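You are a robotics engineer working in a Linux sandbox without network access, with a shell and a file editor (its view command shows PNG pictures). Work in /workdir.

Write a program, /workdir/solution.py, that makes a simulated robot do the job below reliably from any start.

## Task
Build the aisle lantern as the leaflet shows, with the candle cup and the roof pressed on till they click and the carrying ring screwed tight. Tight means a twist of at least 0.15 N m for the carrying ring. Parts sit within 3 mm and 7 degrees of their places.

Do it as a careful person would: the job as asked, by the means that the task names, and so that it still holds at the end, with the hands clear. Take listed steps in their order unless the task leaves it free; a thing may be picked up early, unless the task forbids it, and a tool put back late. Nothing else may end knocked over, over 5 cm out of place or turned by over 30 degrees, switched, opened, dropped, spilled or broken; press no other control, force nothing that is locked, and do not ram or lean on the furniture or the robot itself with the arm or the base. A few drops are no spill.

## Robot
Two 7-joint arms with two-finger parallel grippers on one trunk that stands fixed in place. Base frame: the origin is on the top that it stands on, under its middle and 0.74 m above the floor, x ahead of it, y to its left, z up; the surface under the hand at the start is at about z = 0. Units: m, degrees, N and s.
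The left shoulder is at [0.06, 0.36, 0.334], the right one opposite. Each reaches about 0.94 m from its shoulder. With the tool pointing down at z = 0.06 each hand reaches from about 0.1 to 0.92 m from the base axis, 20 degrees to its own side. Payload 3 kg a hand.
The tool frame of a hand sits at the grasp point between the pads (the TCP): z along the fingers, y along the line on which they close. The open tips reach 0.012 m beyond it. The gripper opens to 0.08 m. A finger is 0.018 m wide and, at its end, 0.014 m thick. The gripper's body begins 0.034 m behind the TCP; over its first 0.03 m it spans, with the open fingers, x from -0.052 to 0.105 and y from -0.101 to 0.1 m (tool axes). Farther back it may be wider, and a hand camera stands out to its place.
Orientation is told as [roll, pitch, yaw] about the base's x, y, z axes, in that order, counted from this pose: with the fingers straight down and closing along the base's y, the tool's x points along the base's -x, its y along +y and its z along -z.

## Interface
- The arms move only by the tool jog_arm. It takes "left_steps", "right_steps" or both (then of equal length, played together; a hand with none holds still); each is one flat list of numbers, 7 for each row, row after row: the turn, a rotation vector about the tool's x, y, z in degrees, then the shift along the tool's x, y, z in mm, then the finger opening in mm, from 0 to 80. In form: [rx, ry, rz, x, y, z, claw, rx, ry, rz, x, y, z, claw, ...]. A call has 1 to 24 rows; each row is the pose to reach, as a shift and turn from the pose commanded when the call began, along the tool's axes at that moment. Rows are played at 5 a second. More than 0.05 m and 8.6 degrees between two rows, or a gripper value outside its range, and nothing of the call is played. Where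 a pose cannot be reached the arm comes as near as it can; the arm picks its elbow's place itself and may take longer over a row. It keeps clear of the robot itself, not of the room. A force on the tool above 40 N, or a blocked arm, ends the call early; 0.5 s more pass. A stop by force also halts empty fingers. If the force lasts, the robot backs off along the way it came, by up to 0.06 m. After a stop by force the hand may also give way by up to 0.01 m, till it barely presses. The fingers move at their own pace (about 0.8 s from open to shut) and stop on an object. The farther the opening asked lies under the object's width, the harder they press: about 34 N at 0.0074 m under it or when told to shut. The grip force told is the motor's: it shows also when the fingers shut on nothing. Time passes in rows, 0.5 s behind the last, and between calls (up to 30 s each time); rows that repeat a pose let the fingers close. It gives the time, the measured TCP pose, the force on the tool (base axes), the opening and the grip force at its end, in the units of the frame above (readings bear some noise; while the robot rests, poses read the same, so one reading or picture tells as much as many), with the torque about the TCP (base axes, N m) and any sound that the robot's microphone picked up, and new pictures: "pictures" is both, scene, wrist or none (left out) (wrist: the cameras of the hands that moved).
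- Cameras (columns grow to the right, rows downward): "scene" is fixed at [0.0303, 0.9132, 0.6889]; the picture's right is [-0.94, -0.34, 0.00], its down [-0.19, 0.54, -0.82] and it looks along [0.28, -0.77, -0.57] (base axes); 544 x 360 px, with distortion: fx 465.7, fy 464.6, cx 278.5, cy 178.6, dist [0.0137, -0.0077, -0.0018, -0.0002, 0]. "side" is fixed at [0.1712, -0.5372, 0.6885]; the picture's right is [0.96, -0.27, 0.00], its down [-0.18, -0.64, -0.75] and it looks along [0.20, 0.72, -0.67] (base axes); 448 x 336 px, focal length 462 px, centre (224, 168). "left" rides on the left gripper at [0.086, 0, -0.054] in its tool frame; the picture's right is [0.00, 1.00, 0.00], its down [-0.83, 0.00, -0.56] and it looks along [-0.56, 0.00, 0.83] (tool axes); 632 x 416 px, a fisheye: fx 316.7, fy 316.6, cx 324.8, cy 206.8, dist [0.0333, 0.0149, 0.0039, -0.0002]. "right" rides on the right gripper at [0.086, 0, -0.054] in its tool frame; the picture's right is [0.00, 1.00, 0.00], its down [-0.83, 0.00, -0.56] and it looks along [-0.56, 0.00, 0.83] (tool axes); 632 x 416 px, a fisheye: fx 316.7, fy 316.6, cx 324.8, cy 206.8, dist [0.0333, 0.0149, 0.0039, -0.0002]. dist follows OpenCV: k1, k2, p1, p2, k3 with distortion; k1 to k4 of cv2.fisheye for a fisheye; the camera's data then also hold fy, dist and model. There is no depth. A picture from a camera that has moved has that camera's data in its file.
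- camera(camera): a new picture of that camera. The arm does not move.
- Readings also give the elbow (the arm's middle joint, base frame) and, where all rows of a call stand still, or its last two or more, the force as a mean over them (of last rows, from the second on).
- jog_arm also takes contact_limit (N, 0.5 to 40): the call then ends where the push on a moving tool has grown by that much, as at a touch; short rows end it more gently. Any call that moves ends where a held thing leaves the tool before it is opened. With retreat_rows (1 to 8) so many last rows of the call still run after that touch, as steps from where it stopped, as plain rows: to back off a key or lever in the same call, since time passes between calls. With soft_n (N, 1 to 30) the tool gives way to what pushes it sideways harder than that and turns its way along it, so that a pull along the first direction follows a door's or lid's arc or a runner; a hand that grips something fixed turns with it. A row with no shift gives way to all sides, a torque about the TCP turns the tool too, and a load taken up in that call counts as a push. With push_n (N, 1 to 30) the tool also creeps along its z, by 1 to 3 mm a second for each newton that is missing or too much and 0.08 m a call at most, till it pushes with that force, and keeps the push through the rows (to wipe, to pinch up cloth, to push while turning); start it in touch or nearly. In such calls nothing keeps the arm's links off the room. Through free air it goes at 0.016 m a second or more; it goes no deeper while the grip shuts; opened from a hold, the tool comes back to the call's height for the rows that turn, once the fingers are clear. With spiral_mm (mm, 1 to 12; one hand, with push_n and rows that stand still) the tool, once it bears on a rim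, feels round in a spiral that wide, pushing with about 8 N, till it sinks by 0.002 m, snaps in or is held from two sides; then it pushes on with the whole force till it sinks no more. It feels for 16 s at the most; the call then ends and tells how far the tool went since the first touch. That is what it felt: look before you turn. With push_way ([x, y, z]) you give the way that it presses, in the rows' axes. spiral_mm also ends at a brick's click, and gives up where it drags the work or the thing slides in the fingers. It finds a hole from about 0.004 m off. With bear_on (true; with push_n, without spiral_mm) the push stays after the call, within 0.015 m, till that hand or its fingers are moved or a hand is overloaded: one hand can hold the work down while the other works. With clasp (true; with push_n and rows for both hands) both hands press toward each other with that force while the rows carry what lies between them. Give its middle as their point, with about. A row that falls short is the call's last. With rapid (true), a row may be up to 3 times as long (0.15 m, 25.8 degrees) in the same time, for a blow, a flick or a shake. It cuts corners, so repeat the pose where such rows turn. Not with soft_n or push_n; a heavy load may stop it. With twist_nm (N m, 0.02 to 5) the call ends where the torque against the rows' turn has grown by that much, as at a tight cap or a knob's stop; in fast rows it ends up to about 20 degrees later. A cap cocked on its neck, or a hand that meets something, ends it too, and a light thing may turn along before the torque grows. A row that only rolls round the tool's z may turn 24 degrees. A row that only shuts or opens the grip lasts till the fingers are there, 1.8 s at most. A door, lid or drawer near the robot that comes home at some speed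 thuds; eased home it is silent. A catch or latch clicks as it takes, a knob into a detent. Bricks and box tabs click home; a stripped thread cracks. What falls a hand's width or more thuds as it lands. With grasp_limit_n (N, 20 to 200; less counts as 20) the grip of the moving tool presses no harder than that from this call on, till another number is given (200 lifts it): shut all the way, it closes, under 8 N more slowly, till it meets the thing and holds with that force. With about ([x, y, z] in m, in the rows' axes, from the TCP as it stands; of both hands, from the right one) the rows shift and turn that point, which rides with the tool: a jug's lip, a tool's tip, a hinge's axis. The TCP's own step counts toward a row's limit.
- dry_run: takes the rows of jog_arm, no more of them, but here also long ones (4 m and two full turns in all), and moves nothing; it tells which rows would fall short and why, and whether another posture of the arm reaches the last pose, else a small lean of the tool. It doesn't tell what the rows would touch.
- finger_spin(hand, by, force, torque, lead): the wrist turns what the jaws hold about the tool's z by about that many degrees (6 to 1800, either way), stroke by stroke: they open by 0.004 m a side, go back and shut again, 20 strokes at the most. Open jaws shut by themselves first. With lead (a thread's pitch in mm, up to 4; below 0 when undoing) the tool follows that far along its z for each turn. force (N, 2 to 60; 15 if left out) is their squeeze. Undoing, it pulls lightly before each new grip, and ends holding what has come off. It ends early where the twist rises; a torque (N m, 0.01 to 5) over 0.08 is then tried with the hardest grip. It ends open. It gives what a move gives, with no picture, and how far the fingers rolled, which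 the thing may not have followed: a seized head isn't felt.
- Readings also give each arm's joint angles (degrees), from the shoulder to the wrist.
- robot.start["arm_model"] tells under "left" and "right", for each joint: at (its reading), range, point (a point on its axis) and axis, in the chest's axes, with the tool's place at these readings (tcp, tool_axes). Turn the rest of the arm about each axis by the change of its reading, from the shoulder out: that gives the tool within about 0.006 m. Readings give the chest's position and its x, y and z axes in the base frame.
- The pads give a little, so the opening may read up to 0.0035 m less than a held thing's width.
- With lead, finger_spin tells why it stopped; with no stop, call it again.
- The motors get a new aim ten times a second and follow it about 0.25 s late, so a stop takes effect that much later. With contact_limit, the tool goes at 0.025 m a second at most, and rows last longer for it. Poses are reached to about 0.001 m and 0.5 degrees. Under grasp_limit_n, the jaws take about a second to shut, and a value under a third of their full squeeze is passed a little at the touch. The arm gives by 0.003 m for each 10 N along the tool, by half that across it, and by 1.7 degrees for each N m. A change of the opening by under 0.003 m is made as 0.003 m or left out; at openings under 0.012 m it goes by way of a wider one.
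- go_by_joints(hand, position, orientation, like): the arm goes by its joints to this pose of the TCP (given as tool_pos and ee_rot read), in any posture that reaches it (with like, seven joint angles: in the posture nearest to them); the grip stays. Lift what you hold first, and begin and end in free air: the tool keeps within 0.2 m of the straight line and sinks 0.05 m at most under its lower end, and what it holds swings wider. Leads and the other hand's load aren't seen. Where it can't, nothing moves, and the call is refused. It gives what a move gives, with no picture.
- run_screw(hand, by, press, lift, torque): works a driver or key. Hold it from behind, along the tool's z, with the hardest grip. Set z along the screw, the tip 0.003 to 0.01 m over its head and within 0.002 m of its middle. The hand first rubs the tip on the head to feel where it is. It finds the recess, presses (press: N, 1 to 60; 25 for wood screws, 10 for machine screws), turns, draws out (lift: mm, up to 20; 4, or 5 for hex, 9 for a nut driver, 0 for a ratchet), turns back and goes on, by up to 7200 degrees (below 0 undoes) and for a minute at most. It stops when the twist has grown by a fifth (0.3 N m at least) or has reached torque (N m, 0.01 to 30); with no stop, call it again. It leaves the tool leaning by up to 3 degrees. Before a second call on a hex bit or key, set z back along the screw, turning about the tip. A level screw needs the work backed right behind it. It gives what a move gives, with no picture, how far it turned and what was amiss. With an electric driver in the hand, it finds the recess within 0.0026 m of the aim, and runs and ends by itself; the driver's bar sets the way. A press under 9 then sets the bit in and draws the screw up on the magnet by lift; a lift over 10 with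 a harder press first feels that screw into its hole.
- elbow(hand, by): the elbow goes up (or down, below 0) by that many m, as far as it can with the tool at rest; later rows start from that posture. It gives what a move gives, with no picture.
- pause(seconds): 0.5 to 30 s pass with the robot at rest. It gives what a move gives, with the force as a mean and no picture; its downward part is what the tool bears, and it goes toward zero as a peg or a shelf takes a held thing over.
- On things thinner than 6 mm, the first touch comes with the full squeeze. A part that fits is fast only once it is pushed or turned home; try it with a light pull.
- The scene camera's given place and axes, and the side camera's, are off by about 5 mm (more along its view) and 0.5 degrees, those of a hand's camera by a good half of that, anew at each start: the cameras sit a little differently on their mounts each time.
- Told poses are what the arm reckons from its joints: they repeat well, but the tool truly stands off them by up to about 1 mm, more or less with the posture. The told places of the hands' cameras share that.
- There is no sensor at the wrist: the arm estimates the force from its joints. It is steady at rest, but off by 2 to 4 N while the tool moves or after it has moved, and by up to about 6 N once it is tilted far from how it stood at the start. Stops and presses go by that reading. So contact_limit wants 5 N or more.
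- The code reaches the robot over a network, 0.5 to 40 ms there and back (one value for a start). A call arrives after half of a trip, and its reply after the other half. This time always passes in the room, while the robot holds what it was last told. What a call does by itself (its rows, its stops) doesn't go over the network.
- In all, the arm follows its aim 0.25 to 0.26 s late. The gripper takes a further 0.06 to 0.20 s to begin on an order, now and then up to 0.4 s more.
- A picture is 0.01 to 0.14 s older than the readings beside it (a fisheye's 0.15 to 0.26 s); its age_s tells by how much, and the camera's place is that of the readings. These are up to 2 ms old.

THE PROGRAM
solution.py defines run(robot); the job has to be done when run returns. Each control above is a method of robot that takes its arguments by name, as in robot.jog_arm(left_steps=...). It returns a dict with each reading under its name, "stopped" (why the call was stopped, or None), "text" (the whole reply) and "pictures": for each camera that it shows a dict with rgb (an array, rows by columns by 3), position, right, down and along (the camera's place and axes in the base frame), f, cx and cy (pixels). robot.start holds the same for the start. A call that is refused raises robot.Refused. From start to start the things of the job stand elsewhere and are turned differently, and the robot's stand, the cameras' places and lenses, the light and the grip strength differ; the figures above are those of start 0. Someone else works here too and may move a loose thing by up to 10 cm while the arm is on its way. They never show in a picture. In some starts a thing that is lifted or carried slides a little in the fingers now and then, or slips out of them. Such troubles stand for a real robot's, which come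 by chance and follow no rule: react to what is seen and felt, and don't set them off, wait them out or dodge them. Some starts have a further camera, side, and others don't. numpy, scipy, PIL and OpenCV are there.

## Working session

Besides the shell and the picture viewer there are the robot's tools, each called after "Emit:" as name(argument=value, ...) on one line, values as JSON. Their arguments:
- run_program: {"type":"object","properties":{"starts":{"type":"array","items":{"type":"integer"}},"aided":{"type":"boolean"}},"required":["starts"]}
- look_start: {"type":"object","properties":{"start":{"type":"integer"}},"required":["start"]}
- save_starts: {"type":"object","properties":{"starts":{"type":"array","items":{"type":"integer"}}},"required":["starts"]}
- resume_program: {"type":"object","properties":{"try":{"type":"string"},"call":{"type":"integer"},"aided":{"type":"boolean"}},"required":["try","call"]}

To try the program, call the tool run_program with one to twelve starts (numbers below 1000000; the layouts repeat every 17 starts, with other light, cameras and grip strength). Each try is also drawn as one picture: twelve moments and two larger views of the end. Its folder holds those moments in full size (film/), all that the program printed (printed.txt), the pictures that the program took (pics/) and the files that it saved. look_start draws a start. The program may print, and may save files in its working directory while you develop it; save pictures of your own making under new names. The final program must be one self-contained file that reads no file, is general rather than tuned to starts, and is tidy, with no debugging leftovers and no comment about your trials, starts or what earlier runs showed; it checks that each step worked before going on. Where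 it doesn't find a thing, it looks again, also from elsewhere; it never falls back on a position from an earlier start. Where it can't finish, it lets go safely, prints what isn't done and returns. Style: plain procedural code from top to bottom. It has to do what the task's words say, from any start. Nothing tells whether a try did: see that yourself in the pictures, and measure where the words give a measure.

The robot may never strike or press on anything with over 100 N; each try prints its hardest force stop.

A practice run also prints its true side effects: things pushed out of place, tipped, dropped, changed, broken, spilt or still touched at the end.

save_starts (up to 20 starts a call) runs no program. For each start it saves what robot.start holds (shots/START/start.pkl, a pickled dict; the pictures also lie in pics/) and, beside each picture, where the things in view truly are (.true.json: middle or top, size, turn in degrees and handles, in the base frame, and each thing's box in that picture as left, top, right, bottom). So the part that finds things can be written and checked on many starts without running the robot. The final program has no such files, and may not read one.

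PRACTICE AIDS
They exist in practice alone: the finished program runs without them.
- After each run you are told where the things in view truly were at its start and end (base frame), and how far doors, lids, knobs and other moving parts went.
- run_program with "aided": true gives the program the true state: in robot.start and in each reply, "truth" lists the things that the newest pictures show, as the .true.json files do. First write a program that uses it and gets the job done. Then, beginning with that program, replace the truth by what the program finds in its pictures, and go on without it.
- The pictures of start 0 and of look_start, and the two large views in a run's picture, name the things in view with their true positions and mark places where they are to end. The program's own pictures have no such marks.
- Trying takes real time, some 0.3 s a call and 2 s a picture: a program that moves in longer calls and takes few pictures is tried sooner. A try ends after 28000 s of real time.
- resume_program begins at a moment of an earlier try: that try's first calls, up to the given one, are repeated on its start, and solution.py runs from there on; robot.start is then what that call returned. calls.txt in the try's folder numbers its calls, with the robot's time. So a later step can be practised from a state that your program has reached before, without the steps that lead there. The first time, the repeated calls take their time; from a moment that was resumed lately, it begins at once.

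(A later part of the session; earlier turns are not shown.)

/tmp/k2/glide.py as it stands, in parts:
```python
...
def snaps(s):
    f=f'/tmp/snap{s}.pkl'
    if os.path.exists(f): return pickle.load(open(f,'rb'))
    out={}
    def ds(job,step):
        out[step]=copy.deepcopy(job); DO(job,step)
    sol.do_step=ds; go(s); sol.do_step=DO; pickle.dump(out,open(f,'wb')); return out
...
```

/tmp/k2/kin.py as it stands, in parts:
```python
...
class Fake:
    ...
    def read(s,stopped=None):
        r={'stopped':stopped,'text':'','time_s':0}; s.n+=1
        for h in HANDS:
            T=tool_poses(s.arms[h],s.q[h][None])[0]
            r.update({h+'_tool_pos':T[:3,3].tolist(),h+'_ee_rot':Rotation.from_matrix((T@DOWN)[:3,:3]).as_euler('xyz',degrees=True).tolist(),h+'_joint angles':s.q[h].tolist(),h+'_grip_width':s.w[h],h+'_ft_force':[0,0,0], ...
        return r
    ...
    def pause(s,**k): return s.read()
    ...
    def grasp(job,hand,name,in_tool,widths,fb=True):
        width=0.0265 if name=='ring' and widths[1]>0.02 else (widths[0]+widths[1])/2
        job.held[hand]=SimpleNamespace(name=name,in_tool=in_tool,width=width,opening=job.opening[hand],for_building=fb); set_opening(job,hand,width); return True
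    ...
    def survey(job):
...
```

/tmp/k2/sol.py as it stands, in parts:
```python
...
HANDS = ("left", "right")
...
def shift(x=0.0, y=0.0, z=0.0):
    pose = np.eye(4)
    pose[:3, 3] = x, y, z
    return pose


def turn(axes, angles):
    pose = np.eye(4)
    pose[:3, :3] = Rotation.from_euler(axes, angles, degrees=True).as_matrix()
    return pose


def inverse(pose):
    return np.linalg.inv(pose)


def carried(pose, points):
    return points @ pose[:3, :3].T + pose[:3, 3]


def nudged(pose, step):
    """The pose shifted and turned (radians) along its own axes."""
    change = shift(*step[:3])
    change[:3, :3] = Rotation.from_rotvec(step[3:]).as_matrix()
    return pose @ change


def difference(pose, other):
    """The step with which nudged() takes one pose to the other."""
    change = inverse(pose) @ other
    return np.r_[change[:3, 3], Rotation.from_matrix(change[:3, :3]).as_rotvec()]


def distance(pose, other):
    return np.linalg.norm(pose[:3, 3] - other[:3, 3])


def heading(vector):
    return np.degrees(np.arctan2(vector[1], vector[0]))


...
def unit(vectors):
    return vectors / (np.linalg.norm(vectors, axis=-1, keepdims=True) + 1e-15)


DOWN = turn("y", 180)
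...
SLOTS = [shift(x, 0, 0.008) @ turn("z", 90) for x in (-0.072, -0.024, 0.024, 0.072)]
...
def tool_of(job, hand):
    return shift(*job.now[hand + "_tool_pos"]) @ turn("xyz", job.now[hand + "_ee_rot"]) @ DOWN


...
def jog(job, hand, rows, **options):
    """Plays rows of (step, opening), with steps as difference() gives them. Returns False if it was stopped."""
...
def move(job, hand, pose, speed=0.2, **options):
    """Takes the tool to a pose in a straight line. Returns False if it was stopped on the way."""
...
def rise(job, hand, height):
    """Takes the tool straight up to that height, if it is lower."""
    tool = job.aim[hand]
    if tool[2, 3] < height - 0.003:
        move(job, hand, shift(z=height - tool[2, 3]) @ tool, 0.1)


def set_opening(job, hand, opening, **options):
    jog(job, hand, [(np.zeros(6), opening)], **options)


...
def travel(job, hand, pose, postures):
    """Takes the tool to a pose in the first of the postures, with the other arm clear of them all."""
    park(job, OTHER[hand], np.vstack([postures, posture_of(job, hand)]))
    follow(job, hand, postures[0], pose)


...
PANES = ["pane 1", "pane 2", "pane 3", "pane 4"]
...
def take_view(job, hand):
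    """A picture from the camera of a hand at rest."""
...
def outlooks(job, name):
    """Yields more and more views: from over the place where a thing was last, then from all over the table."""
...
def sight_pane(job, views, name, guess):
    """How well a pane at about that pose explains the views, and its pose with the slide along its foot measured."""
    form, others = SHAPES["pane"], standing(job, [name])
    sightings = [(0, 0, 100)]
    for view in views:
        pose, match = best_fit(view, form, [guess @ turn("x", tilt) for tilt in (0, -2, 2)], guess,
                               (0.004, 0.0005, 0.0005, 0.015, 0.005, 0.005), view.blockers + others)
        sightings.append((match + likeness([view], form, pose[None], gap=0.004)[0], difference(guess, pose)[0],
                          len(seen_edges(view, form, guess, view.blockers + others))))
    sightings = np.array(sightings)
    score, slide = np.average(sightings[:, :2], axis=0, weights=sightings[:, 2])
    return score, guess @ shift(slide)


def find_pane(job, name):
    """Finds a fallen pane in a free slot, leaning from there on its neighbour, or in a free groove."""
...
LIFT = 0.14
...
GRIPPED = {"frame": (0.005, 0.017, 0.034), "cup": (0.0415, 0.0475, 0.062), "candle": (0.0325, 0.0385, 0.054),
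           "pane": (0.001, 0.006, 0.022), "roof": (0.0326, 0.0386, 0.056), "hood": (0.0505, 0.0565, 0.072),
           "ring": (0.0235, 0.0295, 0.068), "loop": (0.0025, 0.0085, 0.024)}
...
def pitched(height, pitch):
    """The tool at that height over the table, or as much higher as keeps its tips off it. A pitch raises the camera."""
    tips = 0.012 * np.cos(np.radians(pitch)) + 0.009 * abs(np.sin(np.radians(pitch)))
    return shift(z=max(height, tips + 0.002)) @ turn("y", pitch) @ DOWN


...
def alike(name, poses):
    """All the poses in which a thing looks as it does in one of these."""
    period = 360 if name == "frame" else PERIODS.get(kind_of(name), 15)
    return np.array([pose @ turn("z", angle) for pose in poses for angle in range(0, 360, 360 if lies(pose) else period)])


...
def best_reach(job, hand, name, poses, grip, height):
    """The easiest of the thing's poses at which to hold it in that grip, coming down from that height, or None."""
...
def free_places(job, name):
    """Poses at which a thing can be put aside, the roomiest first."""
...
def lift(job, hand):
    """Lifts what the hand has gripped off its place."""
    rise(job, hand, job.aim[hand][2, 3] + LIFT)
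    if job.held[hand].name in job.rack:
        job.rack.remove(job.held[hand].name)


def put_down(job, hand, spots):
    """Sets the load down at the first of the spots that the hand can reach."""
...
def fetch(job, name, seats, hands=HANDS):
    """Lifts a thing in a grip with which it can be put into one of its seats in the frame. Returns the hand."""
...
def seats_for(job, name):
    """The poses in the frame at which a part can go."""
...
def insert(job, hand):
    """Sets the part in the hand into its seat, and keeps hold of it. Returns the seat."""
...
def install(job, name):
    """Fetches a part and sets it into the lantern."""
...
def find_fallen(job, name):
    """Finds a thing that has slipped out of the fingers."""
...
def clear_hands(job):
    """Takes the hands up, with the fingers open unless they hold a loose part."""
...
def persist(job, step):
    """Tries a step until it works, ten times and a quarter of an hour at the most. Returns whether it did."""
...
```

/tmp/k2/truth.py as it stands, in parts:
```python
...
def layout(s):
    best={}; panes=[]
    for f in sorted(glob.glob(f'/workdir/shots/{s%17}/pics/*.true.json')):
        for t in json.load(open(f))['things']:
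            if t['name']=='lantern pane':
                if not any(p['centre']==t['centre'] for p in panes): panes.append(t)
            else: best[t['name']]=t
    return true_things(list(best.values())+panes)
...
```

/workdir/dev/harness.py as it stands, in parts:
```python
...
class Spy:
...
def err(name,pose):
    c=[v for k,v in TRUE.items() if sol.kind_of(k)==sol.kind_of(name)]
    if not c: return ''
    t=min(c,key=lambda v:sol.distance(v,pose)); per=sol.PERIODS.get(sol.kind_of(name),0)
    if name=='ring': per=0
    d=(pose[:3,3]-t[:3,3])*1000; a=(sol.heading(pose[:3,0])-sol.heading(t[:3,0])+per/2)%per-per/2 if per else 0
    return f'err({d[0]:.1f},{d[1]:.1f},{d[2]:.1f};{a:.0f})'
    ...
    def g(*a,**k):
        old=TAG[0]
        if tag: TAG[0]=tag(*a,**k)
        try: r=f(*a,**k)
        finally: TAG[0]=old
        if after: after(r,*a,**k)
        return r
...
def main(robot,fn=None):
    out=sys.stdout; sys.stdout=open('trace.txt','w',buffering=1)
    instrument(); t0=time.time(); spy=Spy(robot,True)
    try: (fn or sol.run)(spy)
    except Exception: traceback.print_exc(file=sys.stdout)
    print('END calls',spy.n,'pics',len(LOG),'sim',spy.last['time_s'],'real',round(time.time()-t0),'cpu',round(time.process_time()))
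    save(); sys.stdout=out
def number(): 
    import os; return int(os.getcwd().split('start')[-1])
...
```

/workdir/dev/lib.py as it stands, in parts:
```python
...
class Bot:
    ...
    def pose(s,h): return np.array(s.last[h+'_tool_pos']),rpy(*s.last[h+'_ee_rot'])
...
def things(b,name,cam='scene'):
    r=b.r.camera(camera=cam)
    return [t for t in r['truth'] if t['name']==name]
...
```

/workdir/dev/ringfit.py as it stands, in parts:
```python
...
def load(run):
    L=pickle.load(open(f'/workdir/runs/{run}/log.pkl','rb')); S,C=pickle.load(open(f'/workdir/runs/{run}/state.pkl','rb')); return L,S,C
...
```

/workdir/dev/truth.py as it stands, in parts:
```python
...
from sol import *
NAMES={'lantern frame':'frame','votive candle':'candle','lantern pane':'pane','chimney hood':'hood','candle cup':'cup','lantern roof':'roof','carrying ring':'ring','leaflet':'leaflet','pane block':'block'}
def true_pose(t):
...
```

View /workdir/runs/028_start94/film/07_622s.png

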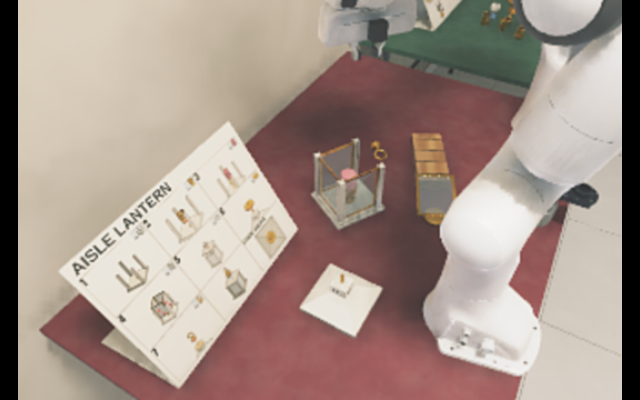

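```bash
cd /workdir; cat dev/ringfit.py | head -50; cat dev/sheet.py; ls runs/028_start94/pics | head -5; ls runs/028_start94/pics | wc -l; cat /tmp/k2/g0.txt /tmp/k2/g1.txt | tail
```

```text
import sys,pickle,numpy as np,cv2
import sol,truth
from sol import *
def load(run):
    L=pickle.load(open(f'/workdir/runs/{run}/log.pkl','rb')); S,C=pickle.load(open(f'/workdir/runs/{run}/state.pkl','rb')); return L,S,C
def view_of(L,S,i):
    tag,h,r=L[i]; st=S[i]
    job=SimpleNamespace(**st,now=r); v=read_view(r['pictures'][h]); v.hand=h; v.tool=tool_of(job,h); v.camera=v.tool@st['mounts'][h]
    v.blockers=[(hand_shape(r[h+'_grip_width']),v.tool)]; v.rgb=r['pictures'][h]['rgb']
    return job,v
def draw(v,items,crop,scale):
    im=cv2.resize(v.rgb[crop[1]:crop[3],crop[0]:crop[2],::-1],None,fx=scale,fy=scale,interpolation=cv2.INTER_CUBIC)
    for form,pose in items:
        p=pixels_of(v,carried(pose,form.edges[seen_edges(v,form,pose,v.blockers),:3]))
        for x,y in (p-crop[:2]+0.5)*scale: cv2.circle(im,(int(x),int(y)),1,(0,255,0),-1)
    return im
if __name__=='__main__':
    ims=[]
    for run,i in (('024_start19',73),('024_start22',66),('024_start31',58)):
        L,S,C=load(run); job,v=view_of(L,S,i); pose=v.tool@job.held[v.hand].in_tool
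        c=pixels_of(v,carried(pose,np.array([0,0,0.022]))).astype(int); crop=np.r_[c-[55,70],c+[55,70]]
        ims.append(np.vstack([draw(v,[],crop,4),draw(v,[(SHAPES['ring'],pose)],crop,4)]))
    cv2.imwrite('/workdir/view/s.png',np.hstack(ims))
def job_at(run,i,call=None):
    L,S,C=load(run); st=pickle.load(open(f'/workdir/shots/{int(run.split("start")[1])%17}/start.pkl','rb'))
    job=SimpleNamespace(**S[i],now=C[call-1][3] if call else L[i][2],arms={h:read_arm(st,h) for h in HANDS},robot=None)
    return job
import sys,pickle,cv2,numpy as np
def sheet(ims,out,cols=3,scale=1.0,labels=None):
    ims=[cv2.resize(i,None,fx=scale,fy=scale,interpolation=cv2.INTER_CUBIC if scale>=1 else cv2.INTER_AREA) for i in ims]
    H=max(i.shape[0] for i in ims);W=max(i.shape[1] for i in ims)
    rows=(len(ims)+cols-1)//cols
    S=np.zeros((H*rows,W*cols,3),np.uint8)
    for k,i in enumerate(ims):
        y,x=k//cols*H,k%cols*W
        S[y:y+i.shape[0],x:x+i.shape[1]]=i
        cv2.putText(S,str(labels[k] if labels else k),(x+5,y+20),0,0.6,(0,255,0),2)
    cv2.imwrite(out,S)
if __name__=='__main__':
    L=pickle.load(open(sys.argv[1],'rb'))
    idx=eval(sys.argv[2]) if len(sys.argv)>2 and sys.argv[2]!='all' else range(len(L))
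    cols=int(sys.argv[3]) if len(sys.argv)>3 else 3
    sc=float(sys.argv[4]) if len(sys.argv)>4 else 1
    crop=eval(sys.argv[5]) if len(sys.argv)>5 else None
    ims=[L[i][2]['pictures'][L[i][1]]['rgb'][...,::-1] for i in idx]
    if crop: ims=[i[crop[1]:crop[3],crop[0]:crop[2]] for i in ims]
    sheet(ims,'/workdir/view/s.png',cols,sc,[f'{i} {L[i][0]}' for i in idx])
000_left.json
000_left.png
000_right.json
000_right.png
000_scene.json
356
0  fr:r-0.1/-0 cu:r0.5/-0 ca:r1.9/-0 pa:r0.9/-0 pa:r0.9/-0 pa:r0.9/-0 pa:r1.5/15 ro:l1.2/15 > ro:r0.1/-0 ho:r0.2/-0 ri:l2.4/-18 > ri:r0.1/-0 (44s)
OK   (0, 'hood', 0) [0.563 0.065] ho:r0.2/-0 (1s)
OK   (0, 'hood', 1) [0.545 0.071] ho:r0.2/-0 (1s)
OK   (0, 'hood', 4) [ 0.55  -0.097] ho:r0.2/-0 (1s)
OK   (0, 'hood', 5) [ 0.586 -0.019] ho:r0.2/-0 (1s)
1  cu:r0.5/-0 ca:r0.6/-0 pa:r0.9/-0 pa:r0.9/-0 pa:l1.0/-0 pa:l0.2/-0 ro:r0.8/-0 ho:l0.5/-0 ri:l1.5/15 > ri:r0.1/-0 (32s)
OK   (1, 'hood', 0) [ 0.264 -0.108] ho:l1.8/15 (10s)
```

```bash
cd /workdir/dev; grep -c OK /tmp/k2/g0.txt /tmp/k2/g1.txt; grep FAIL /tmp/k2/g*.txt; python3 - <<'E'
import truth,numpy as np
from sol import *
for s in range(17):
    t=truth.layout(s); b=t['block']
    print(s,np.round(b[:2,3],2),round(heading(b[:3,0])),{k:np.round(carried(inverse(b),v[:3,3])[:2],2).tolist() for k,v in t.items() if k!='block' and 'pane' not in k and distance(v,b)<0.25})
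E
cat ed.py
```

```text
/tmp/k2/g0.txt:12
/tmp/k2/g1.txt:22
/tmp/k2/g0.txt:FAIL (0, 'frame', 3) [0.115 0.166] | frame: no grip on the frame (3s)
0 [ 0.37 -0.05] -96 {'hood': [-0.06, 0.15], 'cup': [-0.19, 0.05], 'ring': [-0.04, -0.19]}
1 [ 0.39 -0.17] -85 {'frame': [-0.19, -0.05], 'hood': [-0.07, -0.19], 'ring': [-0.11, 0.1]}
2 [ 0.38 -0.09] -79 {'frame': [-0.21, -0.08]}
3 [ 0.52 -0.23] -120 {'hood': [0.18, -0.11]}
4 [ 0.5  -0.15] -115 {'hood': [0.19, -0.15], 'ring': [0.01, -0.21]}
def edit(p,*pairs):
    p='/workdir/src/'+p; s=open(p).read()
    for a,b in pairs:
        assert s.count(a)==1,(p,s.count(a),a[:70])
        s=s.replace(a,b)
    open(p,'w').write(s)
def cut(p,start,end,new):
    p='/workdir/src/'+p; s=open(p).read(); i=s.index(start); j=s.index(end,i) if end else len(s)
    open(p,'w').write(s[:i]+new+s[j:])Traceback (most recent call last):
  File "<stdin>", line 4, in <module>
KeyError: 'block'
```

```bash
cd /workdir/dev; python3 - <<'E'
import pickle,numpy as np
from sol import *
L=pickle.load(open('layouts.pkl','rb'))
for s in range(17):
    t=L[s]; b=t['block']
    print(s,np.round(b[:2,3],2),round(heading(b[:3,0])),{k:np.round(carried(inverse(b),v[:3,3])[:2],2).tolist() for k,v in t.items() if k!='block' and 'pane' not in k and distance(v,b)<0.25})
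E
cat glide.py; cat kin.py | head -80
```

```text
0 [ 0.37 -0.05] -96 {'hood': [-0.06, 0.15], 'cup': [-0.19, 0.05], 'ring': [-0.04, -0.19]}
1 [ 0.39 -0.17] -85 {'frame': [-0.19, -0.05], 'hood': [-0.07, -0.19], 'ring': [-0.11, 0.1]}
2 [ 0.38 -0.09] -79 {'frame': [-0.21, -0.08]}
3 [ 0.52 -0.23] -120 {'hood': [0.18, -0.11]}
4 [ 0.5  -0.15] -115 {'hood': [0.19, -0.15], 'ring': [0.01, -0.21]}
5 [ 0.41 -0.03] -77 {'ring': [0.06, -0.22]}
6 [0.32 0.02] -92 {'frame': [-0.17, -0.18], 'hood': [-0.16, 0.0], 'cup': [-0.05, 0.14]}
7 [ 0.38 -0.08] -86 {'frame': [-0.24, 0.05], 'hood': [0.17, 0.07], 'cup': [-0.19, -0.14], 'ring': [-0.05, 0.09]}
8 [ 0.45 -0.12] -92 {'frame': [-0.12, -0.17], 'hood': [0.11, -0.17]}
9 [ 0.28 -0.04] -63 {'hood': [-0.2, 0.01], 'ring': [0.06, 0.14]}
10 [ 0.3  -0.02] -169 {'frame': [0.13, -0.17], 'hood': [-0.11, -0.22], 'cup': [-0.19, -0.12], 'ring': [0.16, 0.01]}
11 [ 0.44 -0.1 ] -92 {'candle': [-0.21, -0.05], 'hood': [0.16, 0.04], 'ring': [-0.04, -0.12]}
12 [ 0.3  -0.06] -91 {'frame': [-0.2, 0.03]}
13 [ 0.37 -0.09] -69 {'ring': [-0.04, -0.12]}
14 [ 0.19 -0.03] -126 {'hood': [-0.1, 0.21], 'ring': [-0.04, -0.13]}
15 [0.39 0.03] -88 {'frame': [-0.08, -0.16], 'hood': [0.24, -0.02], 'ring': [0.19, 0.05]}
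16 [ 0.25 -0.12] -151 {'cup': [-0.19, -0.16], 'ring': [0.09, -0.11]}
"""kinematic test: a thing is shifted just as its step begins"""
import kin,sol,sys,copy,os
from kin import *
patch()
STEPS=["frame","cup","candle",*PANES,"roof","hood","ring"]
def snaps(s):
    f=f'/tmp/snap{s}.pkl'
    if os.path.exists(f): return pickle.load(open(f,'rb'))
    out={}
    def ds(job,step):
        out[step]=copy.deepcopy(job); DO(job,step)
    sol.do_step=ds; go(s); sol.do_step=DO; pickle.dump(out,open(f,'wb')); return out
PERSIST=sol.persist
def trial(s,name,k,S):
    job=copy.deepcopy(S[name]); rng=np.random.default_rng([s,k,len(name)]); a=(k+rng.uniform())*np.pi/3
    P=shift(*rng.uniform(0.06,0.1)*np.array([np.cos(a),np.sin(a)]))@job.things[name]
    oth=cKDTree(np.vstack([carried(v,shape_of(n).shell)[:,:2] for n,v in job.things.items() if n!=name]))
    for t in np.linspace(0.3,1,5):
        pts=carried(job.things[name]*(1-t)+P*t,shape_of(name).shell)[:,:2]
        if oth.query(pts)[0].min()<0.012 or not (cdist(pts,[(0,0),(0.06,0.36),(0.06,-0.36)]).min(axis=0)>[0.08,0.1,0.1]).all() or P[0,3]<0 or P[1,3]<-0.47: return
    job.things[name]=P; OUT.clear(); t0=time.time()
    try:
        ok=PERSIST(job,name) and (name!='frame' or all(PERSIST(job,n) for n in STEPS[1:]))
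    except Exception: ok=False; OUT.append(traceback.format_exc()[-400:])
    print('OK  ' if ok else 'FAIL',(s,name,k),np.round(P[:2,3],3),' '.join(dict.fromkeys(OUT))[:300],f'({time.time()-t0:.0f}s)',flush=True)
    return job
if __name__=='__main__':
    for s,name,k in eval(sys.argv[1]): trial(s,name,k,snaps(s))
"""Kinematic dry run of the job's logic with perfect sight."""
import sys,time,pickle,traceback,numpy as np
import sol, truth
from sol import *
lay=pickle.load(open('/workdir/dev/layouts.pkl','rb'))
class Refused(Exception): pass
class Fake:
    Refused=Refused
    def __init__(s,st):
        s.start=st; s.arms={h:read_arm(st,h) for h in HANDS}; s.q={h:np.array(st[h+'_joint angles'],float) for h in HANDS}; s.w={h:0.08 for h in HANDS}
        for a in s.arms.values(): a.high[3]+=4
        s.n=0
    def read(s,stopped=None):
        r={'stopped':stopped,'text':'','time_s':0}; s.n+=1
        for h in HANDS:
            T=tool_poses(s.arms[h],s.q[h][None])[0]
            r.update({h+'_tool_pos':T[:3,3].tolist(),h+'_ee_rot':Rotation.from_matrix((T@DOWN)[:3,:3]).as_euler('xyz',degrees=True).tolist(),h+'_joint angles':s.q[h].tolist(),h+'_grip_width':s.w[h],h+'_ft_force':[0,0,0],h+'_ft_torque':[0,0,0]})
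        return r
    def go_by_joints(s,hand,position,orientation,like):
        s.q[hand]=solve(s.arms[hand],(shift(*position)@turn('xyz',orientation)@DOWN)[None],np.array([like]))[0][0]; return s.read()
    def jog_arm(s,left_steps=None,right_steps=None,**o):
        for h,st in(('left',left_steps),('right',right_steps)):
            if st:
                rows=np.reshape(st,(-1,7)); T=tool_poses(s.arms[h],s.q[h][None])[0]
                for r in rows[np.unique(np.r_[np.arange(0,len(rows),4),len(rows)-1])]:
                    s.q[h]=solve(s.arms[h],nudged(T,np.r_[r[3:6]/1000,np.radians(r[:3])])[None],s.q[h][None])[0][0]
                s.w[h]=max(rows[-1,6]/1000,0.003)
        return s.read()
    def pause(s,**k): return s.read()
OUT=[]; DO=sol.do_step
def d(p): return f"{p.hand[0]}{p.cost:.1f}/{np.degrees(np.arcsin(p.tool[2,0])):.0f}"
def patch():
    sol.take_view=lambda job,hand:SimpleNamespace(blockers=[]); sol.look_for=lambda *a:0; sol.take_note=lambda job:None
    sol.fit=lambda view,form,pose,*a:(pose,1.0-difference(a[0],pose)[5]**2); sol.press_home=lambda *a:None; sol.screw_down=lambda job:sol.reach_loop(job); sol.print=lambda *a:OUT.append('| '+' '.join(map(str,a))) if ':' in str(a[0]) else None
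    def grasp(job,hand,name,in_tool,widths,fb=True):
        width=0.0265 if name=='ring' and widths[1]>0.02 else (widths[0]+widths[1])/2
        job.held[hand]=SimpleNamespace(name=name,in_tool=in_tool,width=width,opening=job.opening[hand],for_building=fb); set_opening(job,hand,width); return True
    sol.grasp=grasp
    take=sol.take
    def t(job,name,plan):
        r=take(job,name,plan); OUT.append(f'{name[:2]}:{d(plan)}'+('' if r else '!')); return r
    sol.take=t
    put=sol.put_down
    def p(job,hand,spots): put(job,hand,spots); OUT.append('>')
    sol.put_down=p
def things_of(s,seed=None):
    things={**{k:v for k,v in truth.layout(s).items() if k=='leaflet'},**{k:v.copy() for k,v in lay[s].items()}}
    if seed:
        rng=np.random.default_rng(seed)
        for name in rng.permutation(['frame','cup','candle','roof','hood','ring'])[:3]:
            for _ in range(100):
                a=rng.uniform(0,2*np.pi); c=shift(*things[name][:2,3]); P=shift(*rng.uniform(0.04,0.1)*np.array([np.cos(a),np.sin(a)]))@c@turn('z',rng.uniform(-180,180))@inverse(c)@things[name]
                pts=carried(P,shape_of(name).shell)[:,:2]
                oth=np.vstack([carried(v,shape_of(k).shell)[:,:2] for k,v in things.items() if k!=name])
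                if cKDTree(oth).query(pts)[0].min()>0.025 and cdist(pts,[(0,0),(0.06,0.36),(0.06,-0.36)]).min(axis=0).__gt__([0.1,0.14,0.14]).all() and P[0,3]>0.08 and P[1,3]>-0.36: things[name]=P; break
    return things
def go(s,seed=None,lying=None):
    st=pickle.load(open(f'/workdir/shots/{s}/start.pkl','rb')); robot=Fake(st); OUT.clear()
    def survey(job):
        job.things=things_of(s,seed); job.rack+=PANES
        job.things.update({pane: job.things["block"] @ slot for pane, slot in zip(PANES, SLOTS)})
        job.table=np.array([[1,0,-0.75],[-1,0,-0.1],[0,1,-0.7],[0,-1,-0.45]]) if s==5 else job.table
        if lying:
            rng=np.random.default_rng(s)
            for name in('candle','cup'):
                for _ in range(100):
                    P=shift(*job.things[name][:2,3]+rng.normal(size=2)*0.02)@turn('z',rng.uniform(0,360))@shift(z=0.018)@turn('y',TIPPED[name][0])
                    if cKDTree(footprints(job,[name])).query(carried(P,shape_of(name).shell)[:,:2])[0].min()>0.008: job.things[name]=P; break
        go.job=job
    sol.first_survey=survey
    t0=time.time()
    def once(job,step): sol.do_step(job,step); return True
    sol.persist=once
    if lying: sol.PANES=[]; sol.do_step=lambda job,step,f=DO: f(job,step) if step in('survey','frame') else install(job,step) if step in('cup','candle') else None
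    try: sol.run(robot)
    except Exception as e: OUT.append('FAIL '+(str(e) if isinstance(e,Trouble) else traceback.format_exc()[-500:]))
    print(s,seed or '',' '.join(OUT),f'({time.time()-t0:.0f}s)',flush=True)
if __name__=='__main__':
    patch()
    for s in eval(sys.argv[1]): go(*s) if isinstance(s,tuple) else go(s)
```

```bash
cd /workdir/dev; cat > x_flat.py <<'E'
import harness,sol,truth,numpy as np
from sol import *
from harness import LOG
FLAT=turn('xz',(90,90))
PERCHES=[turn('z',a)@shift(0.008,0,0.0332)@FLAT for a in (0,180)]+[turn('z',a)@shift(-0.0375,y,0.0332)@FLAT for a in (90,270) for y in (0,0.045,-0.045)]
def true_pane(job):
    for l in LOG[::-1][:4]:
        for t in l[2].get('truth') or []:
            if t['name']=='lantern pane' and t['tilt']>40:
                P=shift(*t['centre'])@turn('z',t['yaw'])@turn('x',t['tilt'])@shift(z=-0.0615)
                return P,t
    return None,None
def see(job,name,full=False):
    if full: next(outlooks(job,name))
    P,t=true_pane(job)
    if P is None: print('no flat pane',[(t['centre'],t['yaw'],t['tilt']) for t in LOG[-1][2]['truth'] if t['name']=='lantern pane']); return False
    B=job.things['block']; job.things[name]=P
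    print(f'#{len(LOG)-1} pane',t['centre'],t['yaw'],t['tilt'],'foot in block',np.round(carried(inverse(B),P[:3,3]),3),'head',np.round(carried(inverse(B)@P,np.array([0,0,0.123])),3),harness.err('block',B))
    return True
def level(P): return shift(*P[:2,3],0.0332)@turn('z',heading(P[:3,2]))@FLAT
RAISED=turn('x',-45)
def scoops(pitch): return [RAISED@turn('z',a)@pitched(0.114,pitch) for a in (0,180)]
def plan_scoop(job,name,P):
    best=None
    for pitch in (0,15,-15,30,-30):
        G=np.array([shift(0,-0.054-0.004,0.0125)@g@shift(z=-0.025) for g in scoops(pitch)])
        for hand in HANDS:
            old=sol.opening_for; sol.opening_for=lambda *a:0.08
            p=best_reach(job,hand,name,np.array([P]),G,LIFT); sol.opening_for=old
            if p: p.cost+=abs(pitch)/30; p.pitch=pitch
            if p and (best is None or p.cost<best.cost): best=p
    return best
def drag(job,name,goal,force):
    P=job.things[name]; best=None
    G=np.array([shift(0,0.0135,0.016)@turn('x',-90)@turn('z',a)@DOWN for a in (90,270)])
    G=np.array([inverse(FLAT)@shift(0.016,0,0.0135)@turn('z',a)@DOWN for a in (0,180)])
    for hand in HANDS:
        p=best_reach(job,hand,name,np.array([level(P)]),G,LIFT)
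        if p and (best is None or p.cost<best.cost): best=p
    hand=best.hand; g=inverse(level(P))@best.tool
    set_opening(job,hand,0.03); travel(job,hand,shift(z=LIFT)@best.tool,best.postures)
    move(job,hand,shift(z=0.035)@best.tool); take_view(job,hand); see(job,name); P=job.things[name]
    move(job,hand,shift(z=0.002)@level(P)@g,0.05,contact_limit=8)
    print(' down',job.now['stopped'],job.now[hand+'_tool_pos'],job.now[hand+'_ft_force'])
    jog(job,hand,[(np.zeros(6),0.03)]*8,push_n=force); print(' push',job.now[hand+'_tool_pos'],job.now[hand+'_ft_force'])
    take_view(job,hand); see(job,name)
    T=goal@g; T[2,3]=job.aim[hand][2,3]
    r=move(job,hand,T,0.03,push_n=force); print(' dragged',r,job.now[hand+'_tool_pos'],job.now[hand+'_ft_force'],'goal foot',np.round(carried(inverse(job.things['block']),goal[:3,3]),3))
    rise(job,hand,0.15); take_view(job,hand); see(job,name)
def scoop(job,name,plan):
    hand=plan.hand; g=inverse(level(job.things[name]))@plan.tool
    set_opening(job,hand,0.08); travel(job,hand,shift(z=LIFT)@plan.tool,plan.postures); take_view(job,hand)
    move(job,hand,shift(z=0.04)@plan.tool,contact_limit=10); take_view(job,hand); see(job,name); P=level(job.things[name])
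    for T in (P@g,P@g@shift(z=0.025),P@shift(0,0.058,-0.0125)@inverse(P)@P@g@shift(z=0.025)):
        r=move(job,hand,T,contact_limit=8); take_view(job,hand); print(' step',r,job.now[hand+'_ft_force']); see(job,name)
    in_tool=inverse(job.aim[hand])@P@RAISED
    r=grasp(job,hand,name,in_tool,GRIPPED['pane']); print(' grasp',r,job.now[hand+'_grip_width'])
    if r:
        lift(job,hand); take_view(job,hand); Q,t=true_pane(job)
        if Q is not None: print(' in hand true-vs-planned',np.round(difference(tool_of(job,hand)@in_tool,Q)*[1e3,1e3,1e3,57,57,57],1),'measured',np.round(difference(in_tool,job.held[hand].in_tool)*[1e3,1e3,1e3,57,57,57],1))
    return r
def exp(spy):
    job=harness.survey(spy); n=harness.number(); rng=np.random.default_rng(n)
    order=sorted(PANES,key=lambda p:-job.things[p][1,3]); persist(job,'frame')
    for p in order[:3]:
        for k in range(3):
            try:
                if job.fallen: find_fallen(job,job.fallen); job.fallen=None
                install(job,p); break
            except Trouble as t: print(t); clear_hands(job)
    name=order[3]
    for rep,(out,force) in enumerate(((1,5),(-1,3),(1,8),(-1,5))):
        hand=fetch(job,name,seats_for(job,name)); B=job.things['block']
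        slot=min([B@s for s in SLOTS[::3]],key=lambda s:s[1,3]); outward=unit((slot-B)[:3,3]*[1,1,0])
        plan=best_reach(job,hand,name,alike(name,[shift(z=0.026)@shift(*-outward*0.005*out*-1)@slot]),inverse(job.held[hand].in_tool),0.1)
        travel(job,hand,shift(z=0.1)@plan.tool,plan.postures); move(job,hand,plan.tool)
        c=shift(*plan.pose[:3,3]); tilt=nudged(np.eye(4),np.r_[0,0,0,np.cross([0,0,1],outward*out)*np.radians(7)])
        move(job,hand,c@tilt@inverse(c)@shift(z=rng.uniform(0,0.004))@plan.tool)
        load=job.held.pop(hand); job.things[name]=plan.pose
        T=job.aim[hand]; jog(job,hand,[(difference(T,shift(z=0.0175*i)@T),0.012) for i in (0,0,1,2,3,4,5,6)]); job.now=spy.pause(seconds=2); clear_hands(job)
        print('DROP',rep,out)
        if not see(job,name,True):
            find_pane(job,name); continue
        P=job.things[name]
        goals=sorted([B@p for p in PERCHES],key=lambda g:distance(g,P)+np.linalg.norm(g[:3,2]-P[:3,2])*0.1)
        if rep>=2: goals=goals[1:]
        goal=next(g for g in goals if plan_scoop(job,name,g))
        drag(job,name,goal,force); see(job,name,True)
        plan=plan_scoop(job,name,level(job.things[name])); print(' scoop plan',plan and (plan.hand,plan.cost,plan.pitch))
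        if not scoop(job,name,plan): break
        put_down(job,plan.hand,[slot]+free_places(job,name))
E
cat > ../solution.py <<'E'
import sys
sys.path.insert(0,'/workdir/dev')
import harness,x_flat
def run(robot): harness.main(robot,x_flat.exp)
E
python3 build.py; python3 - <<'E'
import kin,x_flat,pickle,glide
from sol import *
for s in (0,1,3,5,10,13):
    job=glide.snaps(s)['roof']; B=job.things['block']; job.things['pane 4']=B@x_flat.PERCHES[0]
    print(s,[(lambda p:p and (p.hand[0],round(p.cost,1),p.pitch))(x_flat.plan_scoop(job,'pane 4',B@q)) for q in x_flat.PERCHES])
E
```

```text
1963 lines
5  cu:l4.2/62 > cu:r0.6/-0 ca:r3.2/-18 > ca:r0.8/-0 pa:r0.9/-0 pa:r0.9/-0 pa:r0.9/-0 pa:r0.2/-0 ro:l0.8/15 > ro:r0.1/-0 ho:r1.1/15 ri:l0.5/-0 (50s)
10  fr:r-0.2/-0 cu:r0.5/-0 ca:r1.2/15 > ca:r0.7/-0 pa:r0.9/-0 pa:r0.9/-0 pa:r1.1/-0 pa:r0.6/-0 ro:l0.2/-0 > ro:r0.7/-0 ho:r0.8/15 ri:l2.4/15 > ri:l0.1/-0 (42s)
13  fr:r-0.1/-0 cu:r0.6/-0 ca:l0.9/15 > ca:r0.7/-0 pa:r0.9/-0 pa:r0.9/-0 pa:r0.9/-0 pa:r0.9/15 ro:l1.9/42 > ro:r0.1/-0 ho:r1.0/15 ri:l0.3/-0 (25s)
```

```bash
cd /workdir/dev; python3 - <<'E'
import kin,x_flat,pickle,glide,builtins
from sol import *
for s in (0,1,3,5,10,13):
    job=glide.snaps(s)['roof']; B=job.things['block']; job.things['pane 4']=B@x_flat.PERCHES[0]
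    builtins.print(s,[(lambda p:p and (p.hand[0],float(round(p.cost,1)),p.pitch))(x_flat.plan_scoop(job,'pane 4',B@q)) for q in x_flat.PERCHES])
E
```

```text
0 [('l', 0.2, 0), ('r', 0.2, 0), ('r', 0.2, 0), ('r', 0.4, 0), ('r', 0.1, 0), ('l', 1.2, 15), ('l', 0.8, 0), None]
1 [('r', 0.5, 0), None, ('r', 0.2, 0), ('r', 0.2, 0), ('r', 0.2, 0), ('l', 0.8, 0), ('l', 1.4, 0), ('l', 1.1, 0)]
3 [('r', 0.8, 0), None, ('r', 0.8, -15), ('r', 1.5, -15), ('r', 0.5, 0), ('r', 1.2, 15), ('r', 1.9, 30), ('r', 0.8, 0)]
5 [('l', 0.1, 0), None, ('r', 0.1, 0), ('r', 0.1, 0), ('r', 0.1, 0), ('l', 0.6, 0), ('l', 0.5, 0), ('l', 0.6, 0)]
10 [None, None, ('l', 0.1, 0), ('l', 0.2, 0), ('l', 0.1, 0), None, None, ('r', 1.6, -30)]
13 [('r', 0.4, 0), None, ('r', 0.1, 0), ('r', 0.1, 0), ('r', 0.1, 0), ('l', 0.7, 0), ('l', 0.7, 0), None]
```

Emit:
run_program(starts=[0,1,13,5], aided=true)

```text
start 0: the program ran to its end; ended at 250 s after 146 calls; force stops 0; side effects: none; picture: runs/029_start0/film.png
truly, at the start (base frame, m): lantern frame middle [0.179, 0.191, 0.072], turned -88.0 degrees; votive candle middle [0.295, 0.24, 0.026], turned 149.0 degrees; lantern pane middle [0.379, 0.02, 0.07], turned -6.0 degrees; lantern pane middle [0.374, -0.024, 0.07], turned -6.0 degrees; lantern pane middle [0.368, -0.075, 0.07], turned -6.0 degrees; lantern pane middle [0.363, -0.119, 0.07], turned -6.0 degrees; chimney hood middle [0.523, -0.002, 0.006], turned -123.0 degrees; candle cup middle [0.436, 0.133, 0.024], turned 61.0 degrees; lantern roof middle [0.338, 0.445, 0.046], turned -97.0 degrees; carrying ring middle [0.21, -0.006, 0.01], turned 56.0 degrees; leaflet middle [0.615, 0.392, 0.133], turned -86.0 degrees; pane block middle [0.371, -0.049, 0.016],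 turned -96.0 degrees
truly, at the end (base frame, m): lantern frame middle [0.211, 0.127, 0.072], turned -89.0 degrees; votive candle middle [0.295, 0.24, 0.026], turned 149.0 degrees; lantern pane middle [0.212, 0.075, 0.08], turned 2.0 degrees; lantern pane middle [0.263, 0.128, 0.08], turned 91.0 degrees; lantern pane middle [0.21, 0.178, 0.08], turned 1.0 degrees; lantern pane middle [0.353, -0.197, 0.019], turned -5.0 degrees; chimney hood middle [0.523, -0.002, 0.006], turned -123.0 degrees; candle cup middle [0.436, 0.133, 0.024], turned 61.0 degrees; lantern roof middle [0.338, 0.445, 0.046], turned -97.0 degrees; carrying ring middle [0.21, -0.006, 0.01], turned 56.0 degrees; pane block middle [0.371, -0.049, 0.016], turned -96.0 degrees

start 1: the program ran to its end; ended at 238 s after 136 calls; force stops 0; side effects: none; picture: runs/029_start1/film.png
truly, at the start (base frame, m): lantern frame middle [0.324, 0.023, 0.072], turned 5.0 degrees; votive candle middle [0.218, 0.204, 0.026], turned 6.0 degrees; lantern pane middle [0.38, -0.096, 0.07], turned 5.0 degrees; lantern pane middle [0.384, -0.14, 0.07], turned 5.0 degrees; lantern pane middle [0.388, -0.191, 0.07], turned 5.0 degrees; lantern pane middle [0.392, -0.236, 0.07], turned 5.0 degrees; chimney hood middle [0.19, -0.112, 0.006], turned 166.0 degrees; candle cup middle [0.393, 0.176, 0.024], turned 132.0 degrees; lantern roof middle [0.356, 0.386, 0.046], turned 158.0 degrees; carrying ring middle [0.49, -0.063, 0.01], turned 41.0 degrees; leaflet middle [0.618, 0.239, 0.133], turned -97.0 degrees; pane block middle [0.386, -0.166, 0.016], turned -85.0 degrees
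truly, at the end (base frame, m): lantern frame middle [0.324, 0.023, 0.072], turned 5.0 degrees; votive candle middle [0.218, 0.204, 0.026], turned 6.0 degrees; lantern pane middle [0.328, -0.028, 0.08], turned 5.0 degrees; lantern pane middle [0.273, 0.018, 0.08], turned 95.0 degrees; lantern pane middle [0.376, 0.028, 0.08], turned -85.0 degrees; lantern pane middle [0.397, -0.316, 0.018], turned 5.0 degrees; chimney hood middle [0.19, -0.112, 0.006], turned 166.0 degrees; candle cup middle [0.393, 0.176, 0.024], turned 132.0 degrees; lantern roof middle [0.356, 0.386, 0.046], turned 158.0 degrees; carrying ring middle [0.49, -0.063, 0.01], turned 41.0 degrees; pane block middle [0.386, -0.166, 0.016], turned -85.0 degrees

start 13: the program ran to its end; ended at 250 s after 144 calls; force stops 0; side effects: none; picture: runs/029_start13/film.png
truly, at the start (base frame, m): lantern frame middle [0.181, 0.104, 0.072], turned 61.0 degrees; votive candle middle [0.358, 0.43, 0.026], turned -78.0 degrees; lantern pane middle [0.344, -0.021, 0.07], turned 21.0 degrees; lantern pane middle [0.36, -0.063, 0.07], turned 21.0 degrees; lantern pane middle [0.379, -0.111, 0.07], turned 21.0 degrees; lantern pane middle [0.395, -0.152, 0.07], turned 21.0 degrees; chimney hood middle [0.346, 0.211, 0.006], turned -119.0 degrees; candle cup middle [0.45, 0.266, 0.024], turned 114.0 degrees; lantern roof middle [0.235, 0.466, 0.046], turned 10.0 degrees; carrying ring middle [0.224, -0.077, 0.01], turned -130.0 degrees; leaflet middle [0.611, 0.491, 0.133], turned -94.0 degrees; pane block middle [0.37, -0.087, 0.016], turned -69.0 degrees
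truly, at the end (base frame, m): lantern frame middle [0.215, 0.126, 0.072], turned 61.0 degrees; votive candle middle [0.358, 0.43, 0.026], turned -78.0 degrees; lantern pane middle [0.261, 0.102, 0.08], turned 61.0 degrees; lantern pane middle [0.24, 0.172, 0.08], turned 151.0 degrees; lantern pane middle [0.19, 0.081, 0.08], turned -29.0 degrees; lantern pane middle [0.427, -0.225, 0.018], turned 21.0 degrees; chimney hood middle [0.346, 0.211, 0.006], turned -119.0 degrees; candle cup middle [0.45, 0.266, 0.024], turned 114.0 degrees; lantern roof middle [0.235, 0.466, 0.046], turned 10.0 degrees; carrying ring middle [0.224, -0.077, 0.01], turned -130.0 degrees; pane block middle [0.37, -0.087, 0.016], turned -69.0 degrees

start 5: the program ran to its end; ended at 223 s after 128 calls; force stops 0; side effects: none; picture: runs/029_start5/film.png
truly, at the start (base frame, m): lantern frame middle [0.374, 0.249, 0.072], turned 87.0 degrees; votive candle middle [0.224, 0.337, 0.026], turned 73.0 degrees; lantern pane middle [0.392, 0.036, 0.07], turned 13.0 degrees; lantern pane middle [0.402, -0.007, 0.07], turned 13.0 degrees; lantern pane middle [0.413, -0.057, 0.07], turned 13.0 degrees; lantern pane middle [0.423, -0.1, 0.07], turned 13.0 degrees; chimney hood middle [0.237, 0.19, 0.006], turned -162.0 degrees; candle cup middle [0.165, 0.418, 0.024], turned 76.0 degrees; lantern roof middle [0.382, 0.431, 0.046], turned -79.0 degrees; carrying ring middle [0.208, -0.118, 0.01], turned 173.0 degrees; leaflet middle [0.584, 0.517, 0.133], turned -95.0 degrees
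truly, at the end (base frame, m): lantern frame middle [0.374, 0.249, 0.072], turned 87.0 degrees; votive candle middle [0.224, 0.337, 0.026], turned 73.0 degrees; lantern pane middle [0.371, 0.197, 0.08], turned -3.0 degrees; lantern pane middle [0.322, 0.252, 0.08], turned 87.0 degrees; lantern pane middle [0.426, 0.246, 0.08], turned 87.0 degrees; lantern pane middle [0.438, -0.18, 0.018], turned 13.0 degrees; chimney hood middle [0.237, 0.19, 0.006], turned -162.0 degrees; candle cup middle [0.165, 0.418, 0.024], turned 76.0 degrees; lantern roof middle [0.382, 0.431, 0.046], turned -79.0 degrees; carrying ring middle [0.208, -0.118, 0.01], turned 173.0 degrees; pane block middle [0.407, -0.032, 0.016], turned -77.0 degrees
```

```bash
cd /workdir/runs; for s in 0 1 13 5; do echo == $s; sed -n '/DROP/,$p' 029_start$s/trace.txt | cut -c1-200; done
```

```text
== 0
DROP 0 1
#31 pane [0.353, -0.197, 0.019] -5.0 106 foot in block [-0.089  0.002  0.036] head [-0.208 -0.001  0.002] err(-0.5,-0.5,-0.0;-1)
Traceback (most recent call last):
  File "/workdir/dev/harness.py", line 78, in main
    try: (fn or sol.run)(spy)
         ~~~~~~~~~~~~~~~^^^^^
  File "/workdir/dev/x_flat.py", line 88, in exp
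    drag(job,name,goal,force); see(job,name,True)
    ~~~~^^^^^^^^^^^^^^^^^^^^^
  File "/workdir/dev/x_flat.py", line 40, in drag
    hand=best.hand; g=inverse(level(P))@best.tool
         ^^^^^^^^^
AttributeError: 'NoneType' object has no attribute 'hand'
END calls 146 pics 32 sim 250.2 real 349 cpu 30
== 1
DROP 0 1
#28 pane [0.397, -0.316, 0.018] 5.0 106 foot in block [-0.091  0.001  0.035] head [-0.209  0.001  0.001] err(-0.4,-0.6,-0.0;-0)
Traceback (most recent call last):
  File "/workdir/dev/harness.py", line 78, in main
    try: (fn or sol.run)(spy)
         ~~~~~~~~~~~~~~~^^^^^
  File "/workdir/dev/x_flat.py", line 88, in exp
    drag(job,name,goal,force); see(job,name,True)
    ~~~~^^^^^^^^^^^^^^^^^^^^^
  File "/workdir/dev/x_flat.py", line 40, in drag
    hand=best.hand; g=inverse(level(P))@best.tool
         ^^^^^^^^^
AttributeError: 'NoneType' object has no attribute 'hand'
END calls 136 pics 29 sim 238.1 real 327 cpu 31
== 13
DROP 0 1
#31 pane [0.427, -0.225, 0.018] 21.0 106 foot in block [-0.09  -0.004  0.035] head [-0.208 -0.005  0.001] err(-0.2,0.1,0.0;-0)
Traceback (most recent call last):
  File "/workdir/dev/harness.py", line 78, in main
    try: (fn or sol.run)(spy)
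         ~~~~~~~~~~~~~~~^^^^^
  File "/workdir/dev/x_flat.py", line 88, in exp
    drag(job,name,goal,force); see(job,name,True)
    ~~~~^^^^^^^^^^^^^^^^^^^^^
  File "/workdir/dev/x_flat.py", line 40, in drag
    hand=best.hand; g=inverse(level(P))@best.tool
         ^^^^^^^^^
AttributeError: 'NoneType' object has no attribute 'hand'
END calls 144 pics 32 sim 249.8 real 351 cpu 29
== 5
DROP 0 1
#28 pane [0.438, -0.18, 0.018] 13.0 106 foot in block [-0.092  0.003  0.035] head [-0.21   0.003  0.001] err(0.0,-0.3,0.0;0)
Traceback (most recent call last):
  File "/workdir/dev/harness.py", line 78, in main
    try: (fn or sol.run)(spy)
         ~~~~~~~~~~~~~~~^^^^^
  File "/workdir/dev/x_flat.py", line 88, in exp
    drag(job,name,goal,force); see(job,name,True)
    ~~~~^^^^^^^^^^^^^^^^^^^^^
  File "/workdir/dev/x_flat.py", line 40, in drag
    hand=best.hand; g=inverse(level(P))@best.tool
         ^^^^^^^^^
AttributeError: 'NoneType' object has no attribute 'hand'
END calls 128 pics 29 sim 222.9 real 311 cpu 27
```

```bash
cd /workdir/dev; python3 - <<'E'
s=open('x_flat.py').read()
i=s.index('def drag('); j=s.index('def scoop(')
s=s[:i]+'''def drag(job,name,goal,force):
    P=job.things[name]; best=None
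    def press(P,a): return shift(*carried(P,np.array([0,0,0.02])))@shift(z=0.0135)@turn('z',heading(P[:3,2])+a)@DOWN
    for hand in HANDS:
        for a in (0,180):
            p=best_reach(job,hand,name,np.array([P]),inverse(P)@shift(z=0.012)@press(P,a),LIFT)
            q=p and best_reach(job,hand,name,np.array([goal]),inverse(goal)@shift(z=0.012)@press(goal,a),LIFT)
            if q: p.cost+=q.cost+np.abs(p.postures[-1]-q.postures[-1]).max()/200; p.a=a
            if q and (best is None or p.cost<best.cost): best=p
    hand=best.hand
    set_opening(job,hand,0.03); travel(job,hand,shift(z=LIFT)@best.tool,best.postures)
    move(job,hand,shift(z=0.02)@best.tool); take_view(job,hand); see(job,name); P=job.things[name]
    move(job,hand,shift(z=0.004)@press(P,best.a),0.05,contact_limit=8)
    print(' down',job.now['stopped'],job.now[hand+'_tool_pos'],job.now[hand+'_ft_force'])
    jog(job,hand,[(np.zeros(6),0.03)]*8,push_n=force); print(' push',job.now[hand+'_tool_pos'],job.now[hand+'_ft_force'])
    take_view(job,hand); see(job,name)
    T=press(goal,best.a); T[2,3]=job.aim[hand][2,3]
    r=move(job,hand,T,0.03,push_n=force); print(' dragged',r,job.now[hand+'_tool_pos'],job.now[hand+'_ft_force'],'goal foot',np.round(carried(inverse(job.things['block']),goal[:3,3]),3))
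    rise(job,hand,0.15); take_view(job,hand); see(job,name)
'''+s[j:]
s=s.replace("""        drag(job,name,goal,force); see(job,name,True)
""","""        for k in range(3):
            drag(job,name,goal,force+3*k); see(job,name,True)
            if distance(goal,job.things[name])<0.012: break
""").replace("np.radians(7)","np.radians(rng.uniform(2,6))")
open('x_flat.py','w').write(s)
E
python3 sheet.py ../runs/029_start0/log.pkl "range(28,32)" 2 0.9
```

```text
(no output)
```

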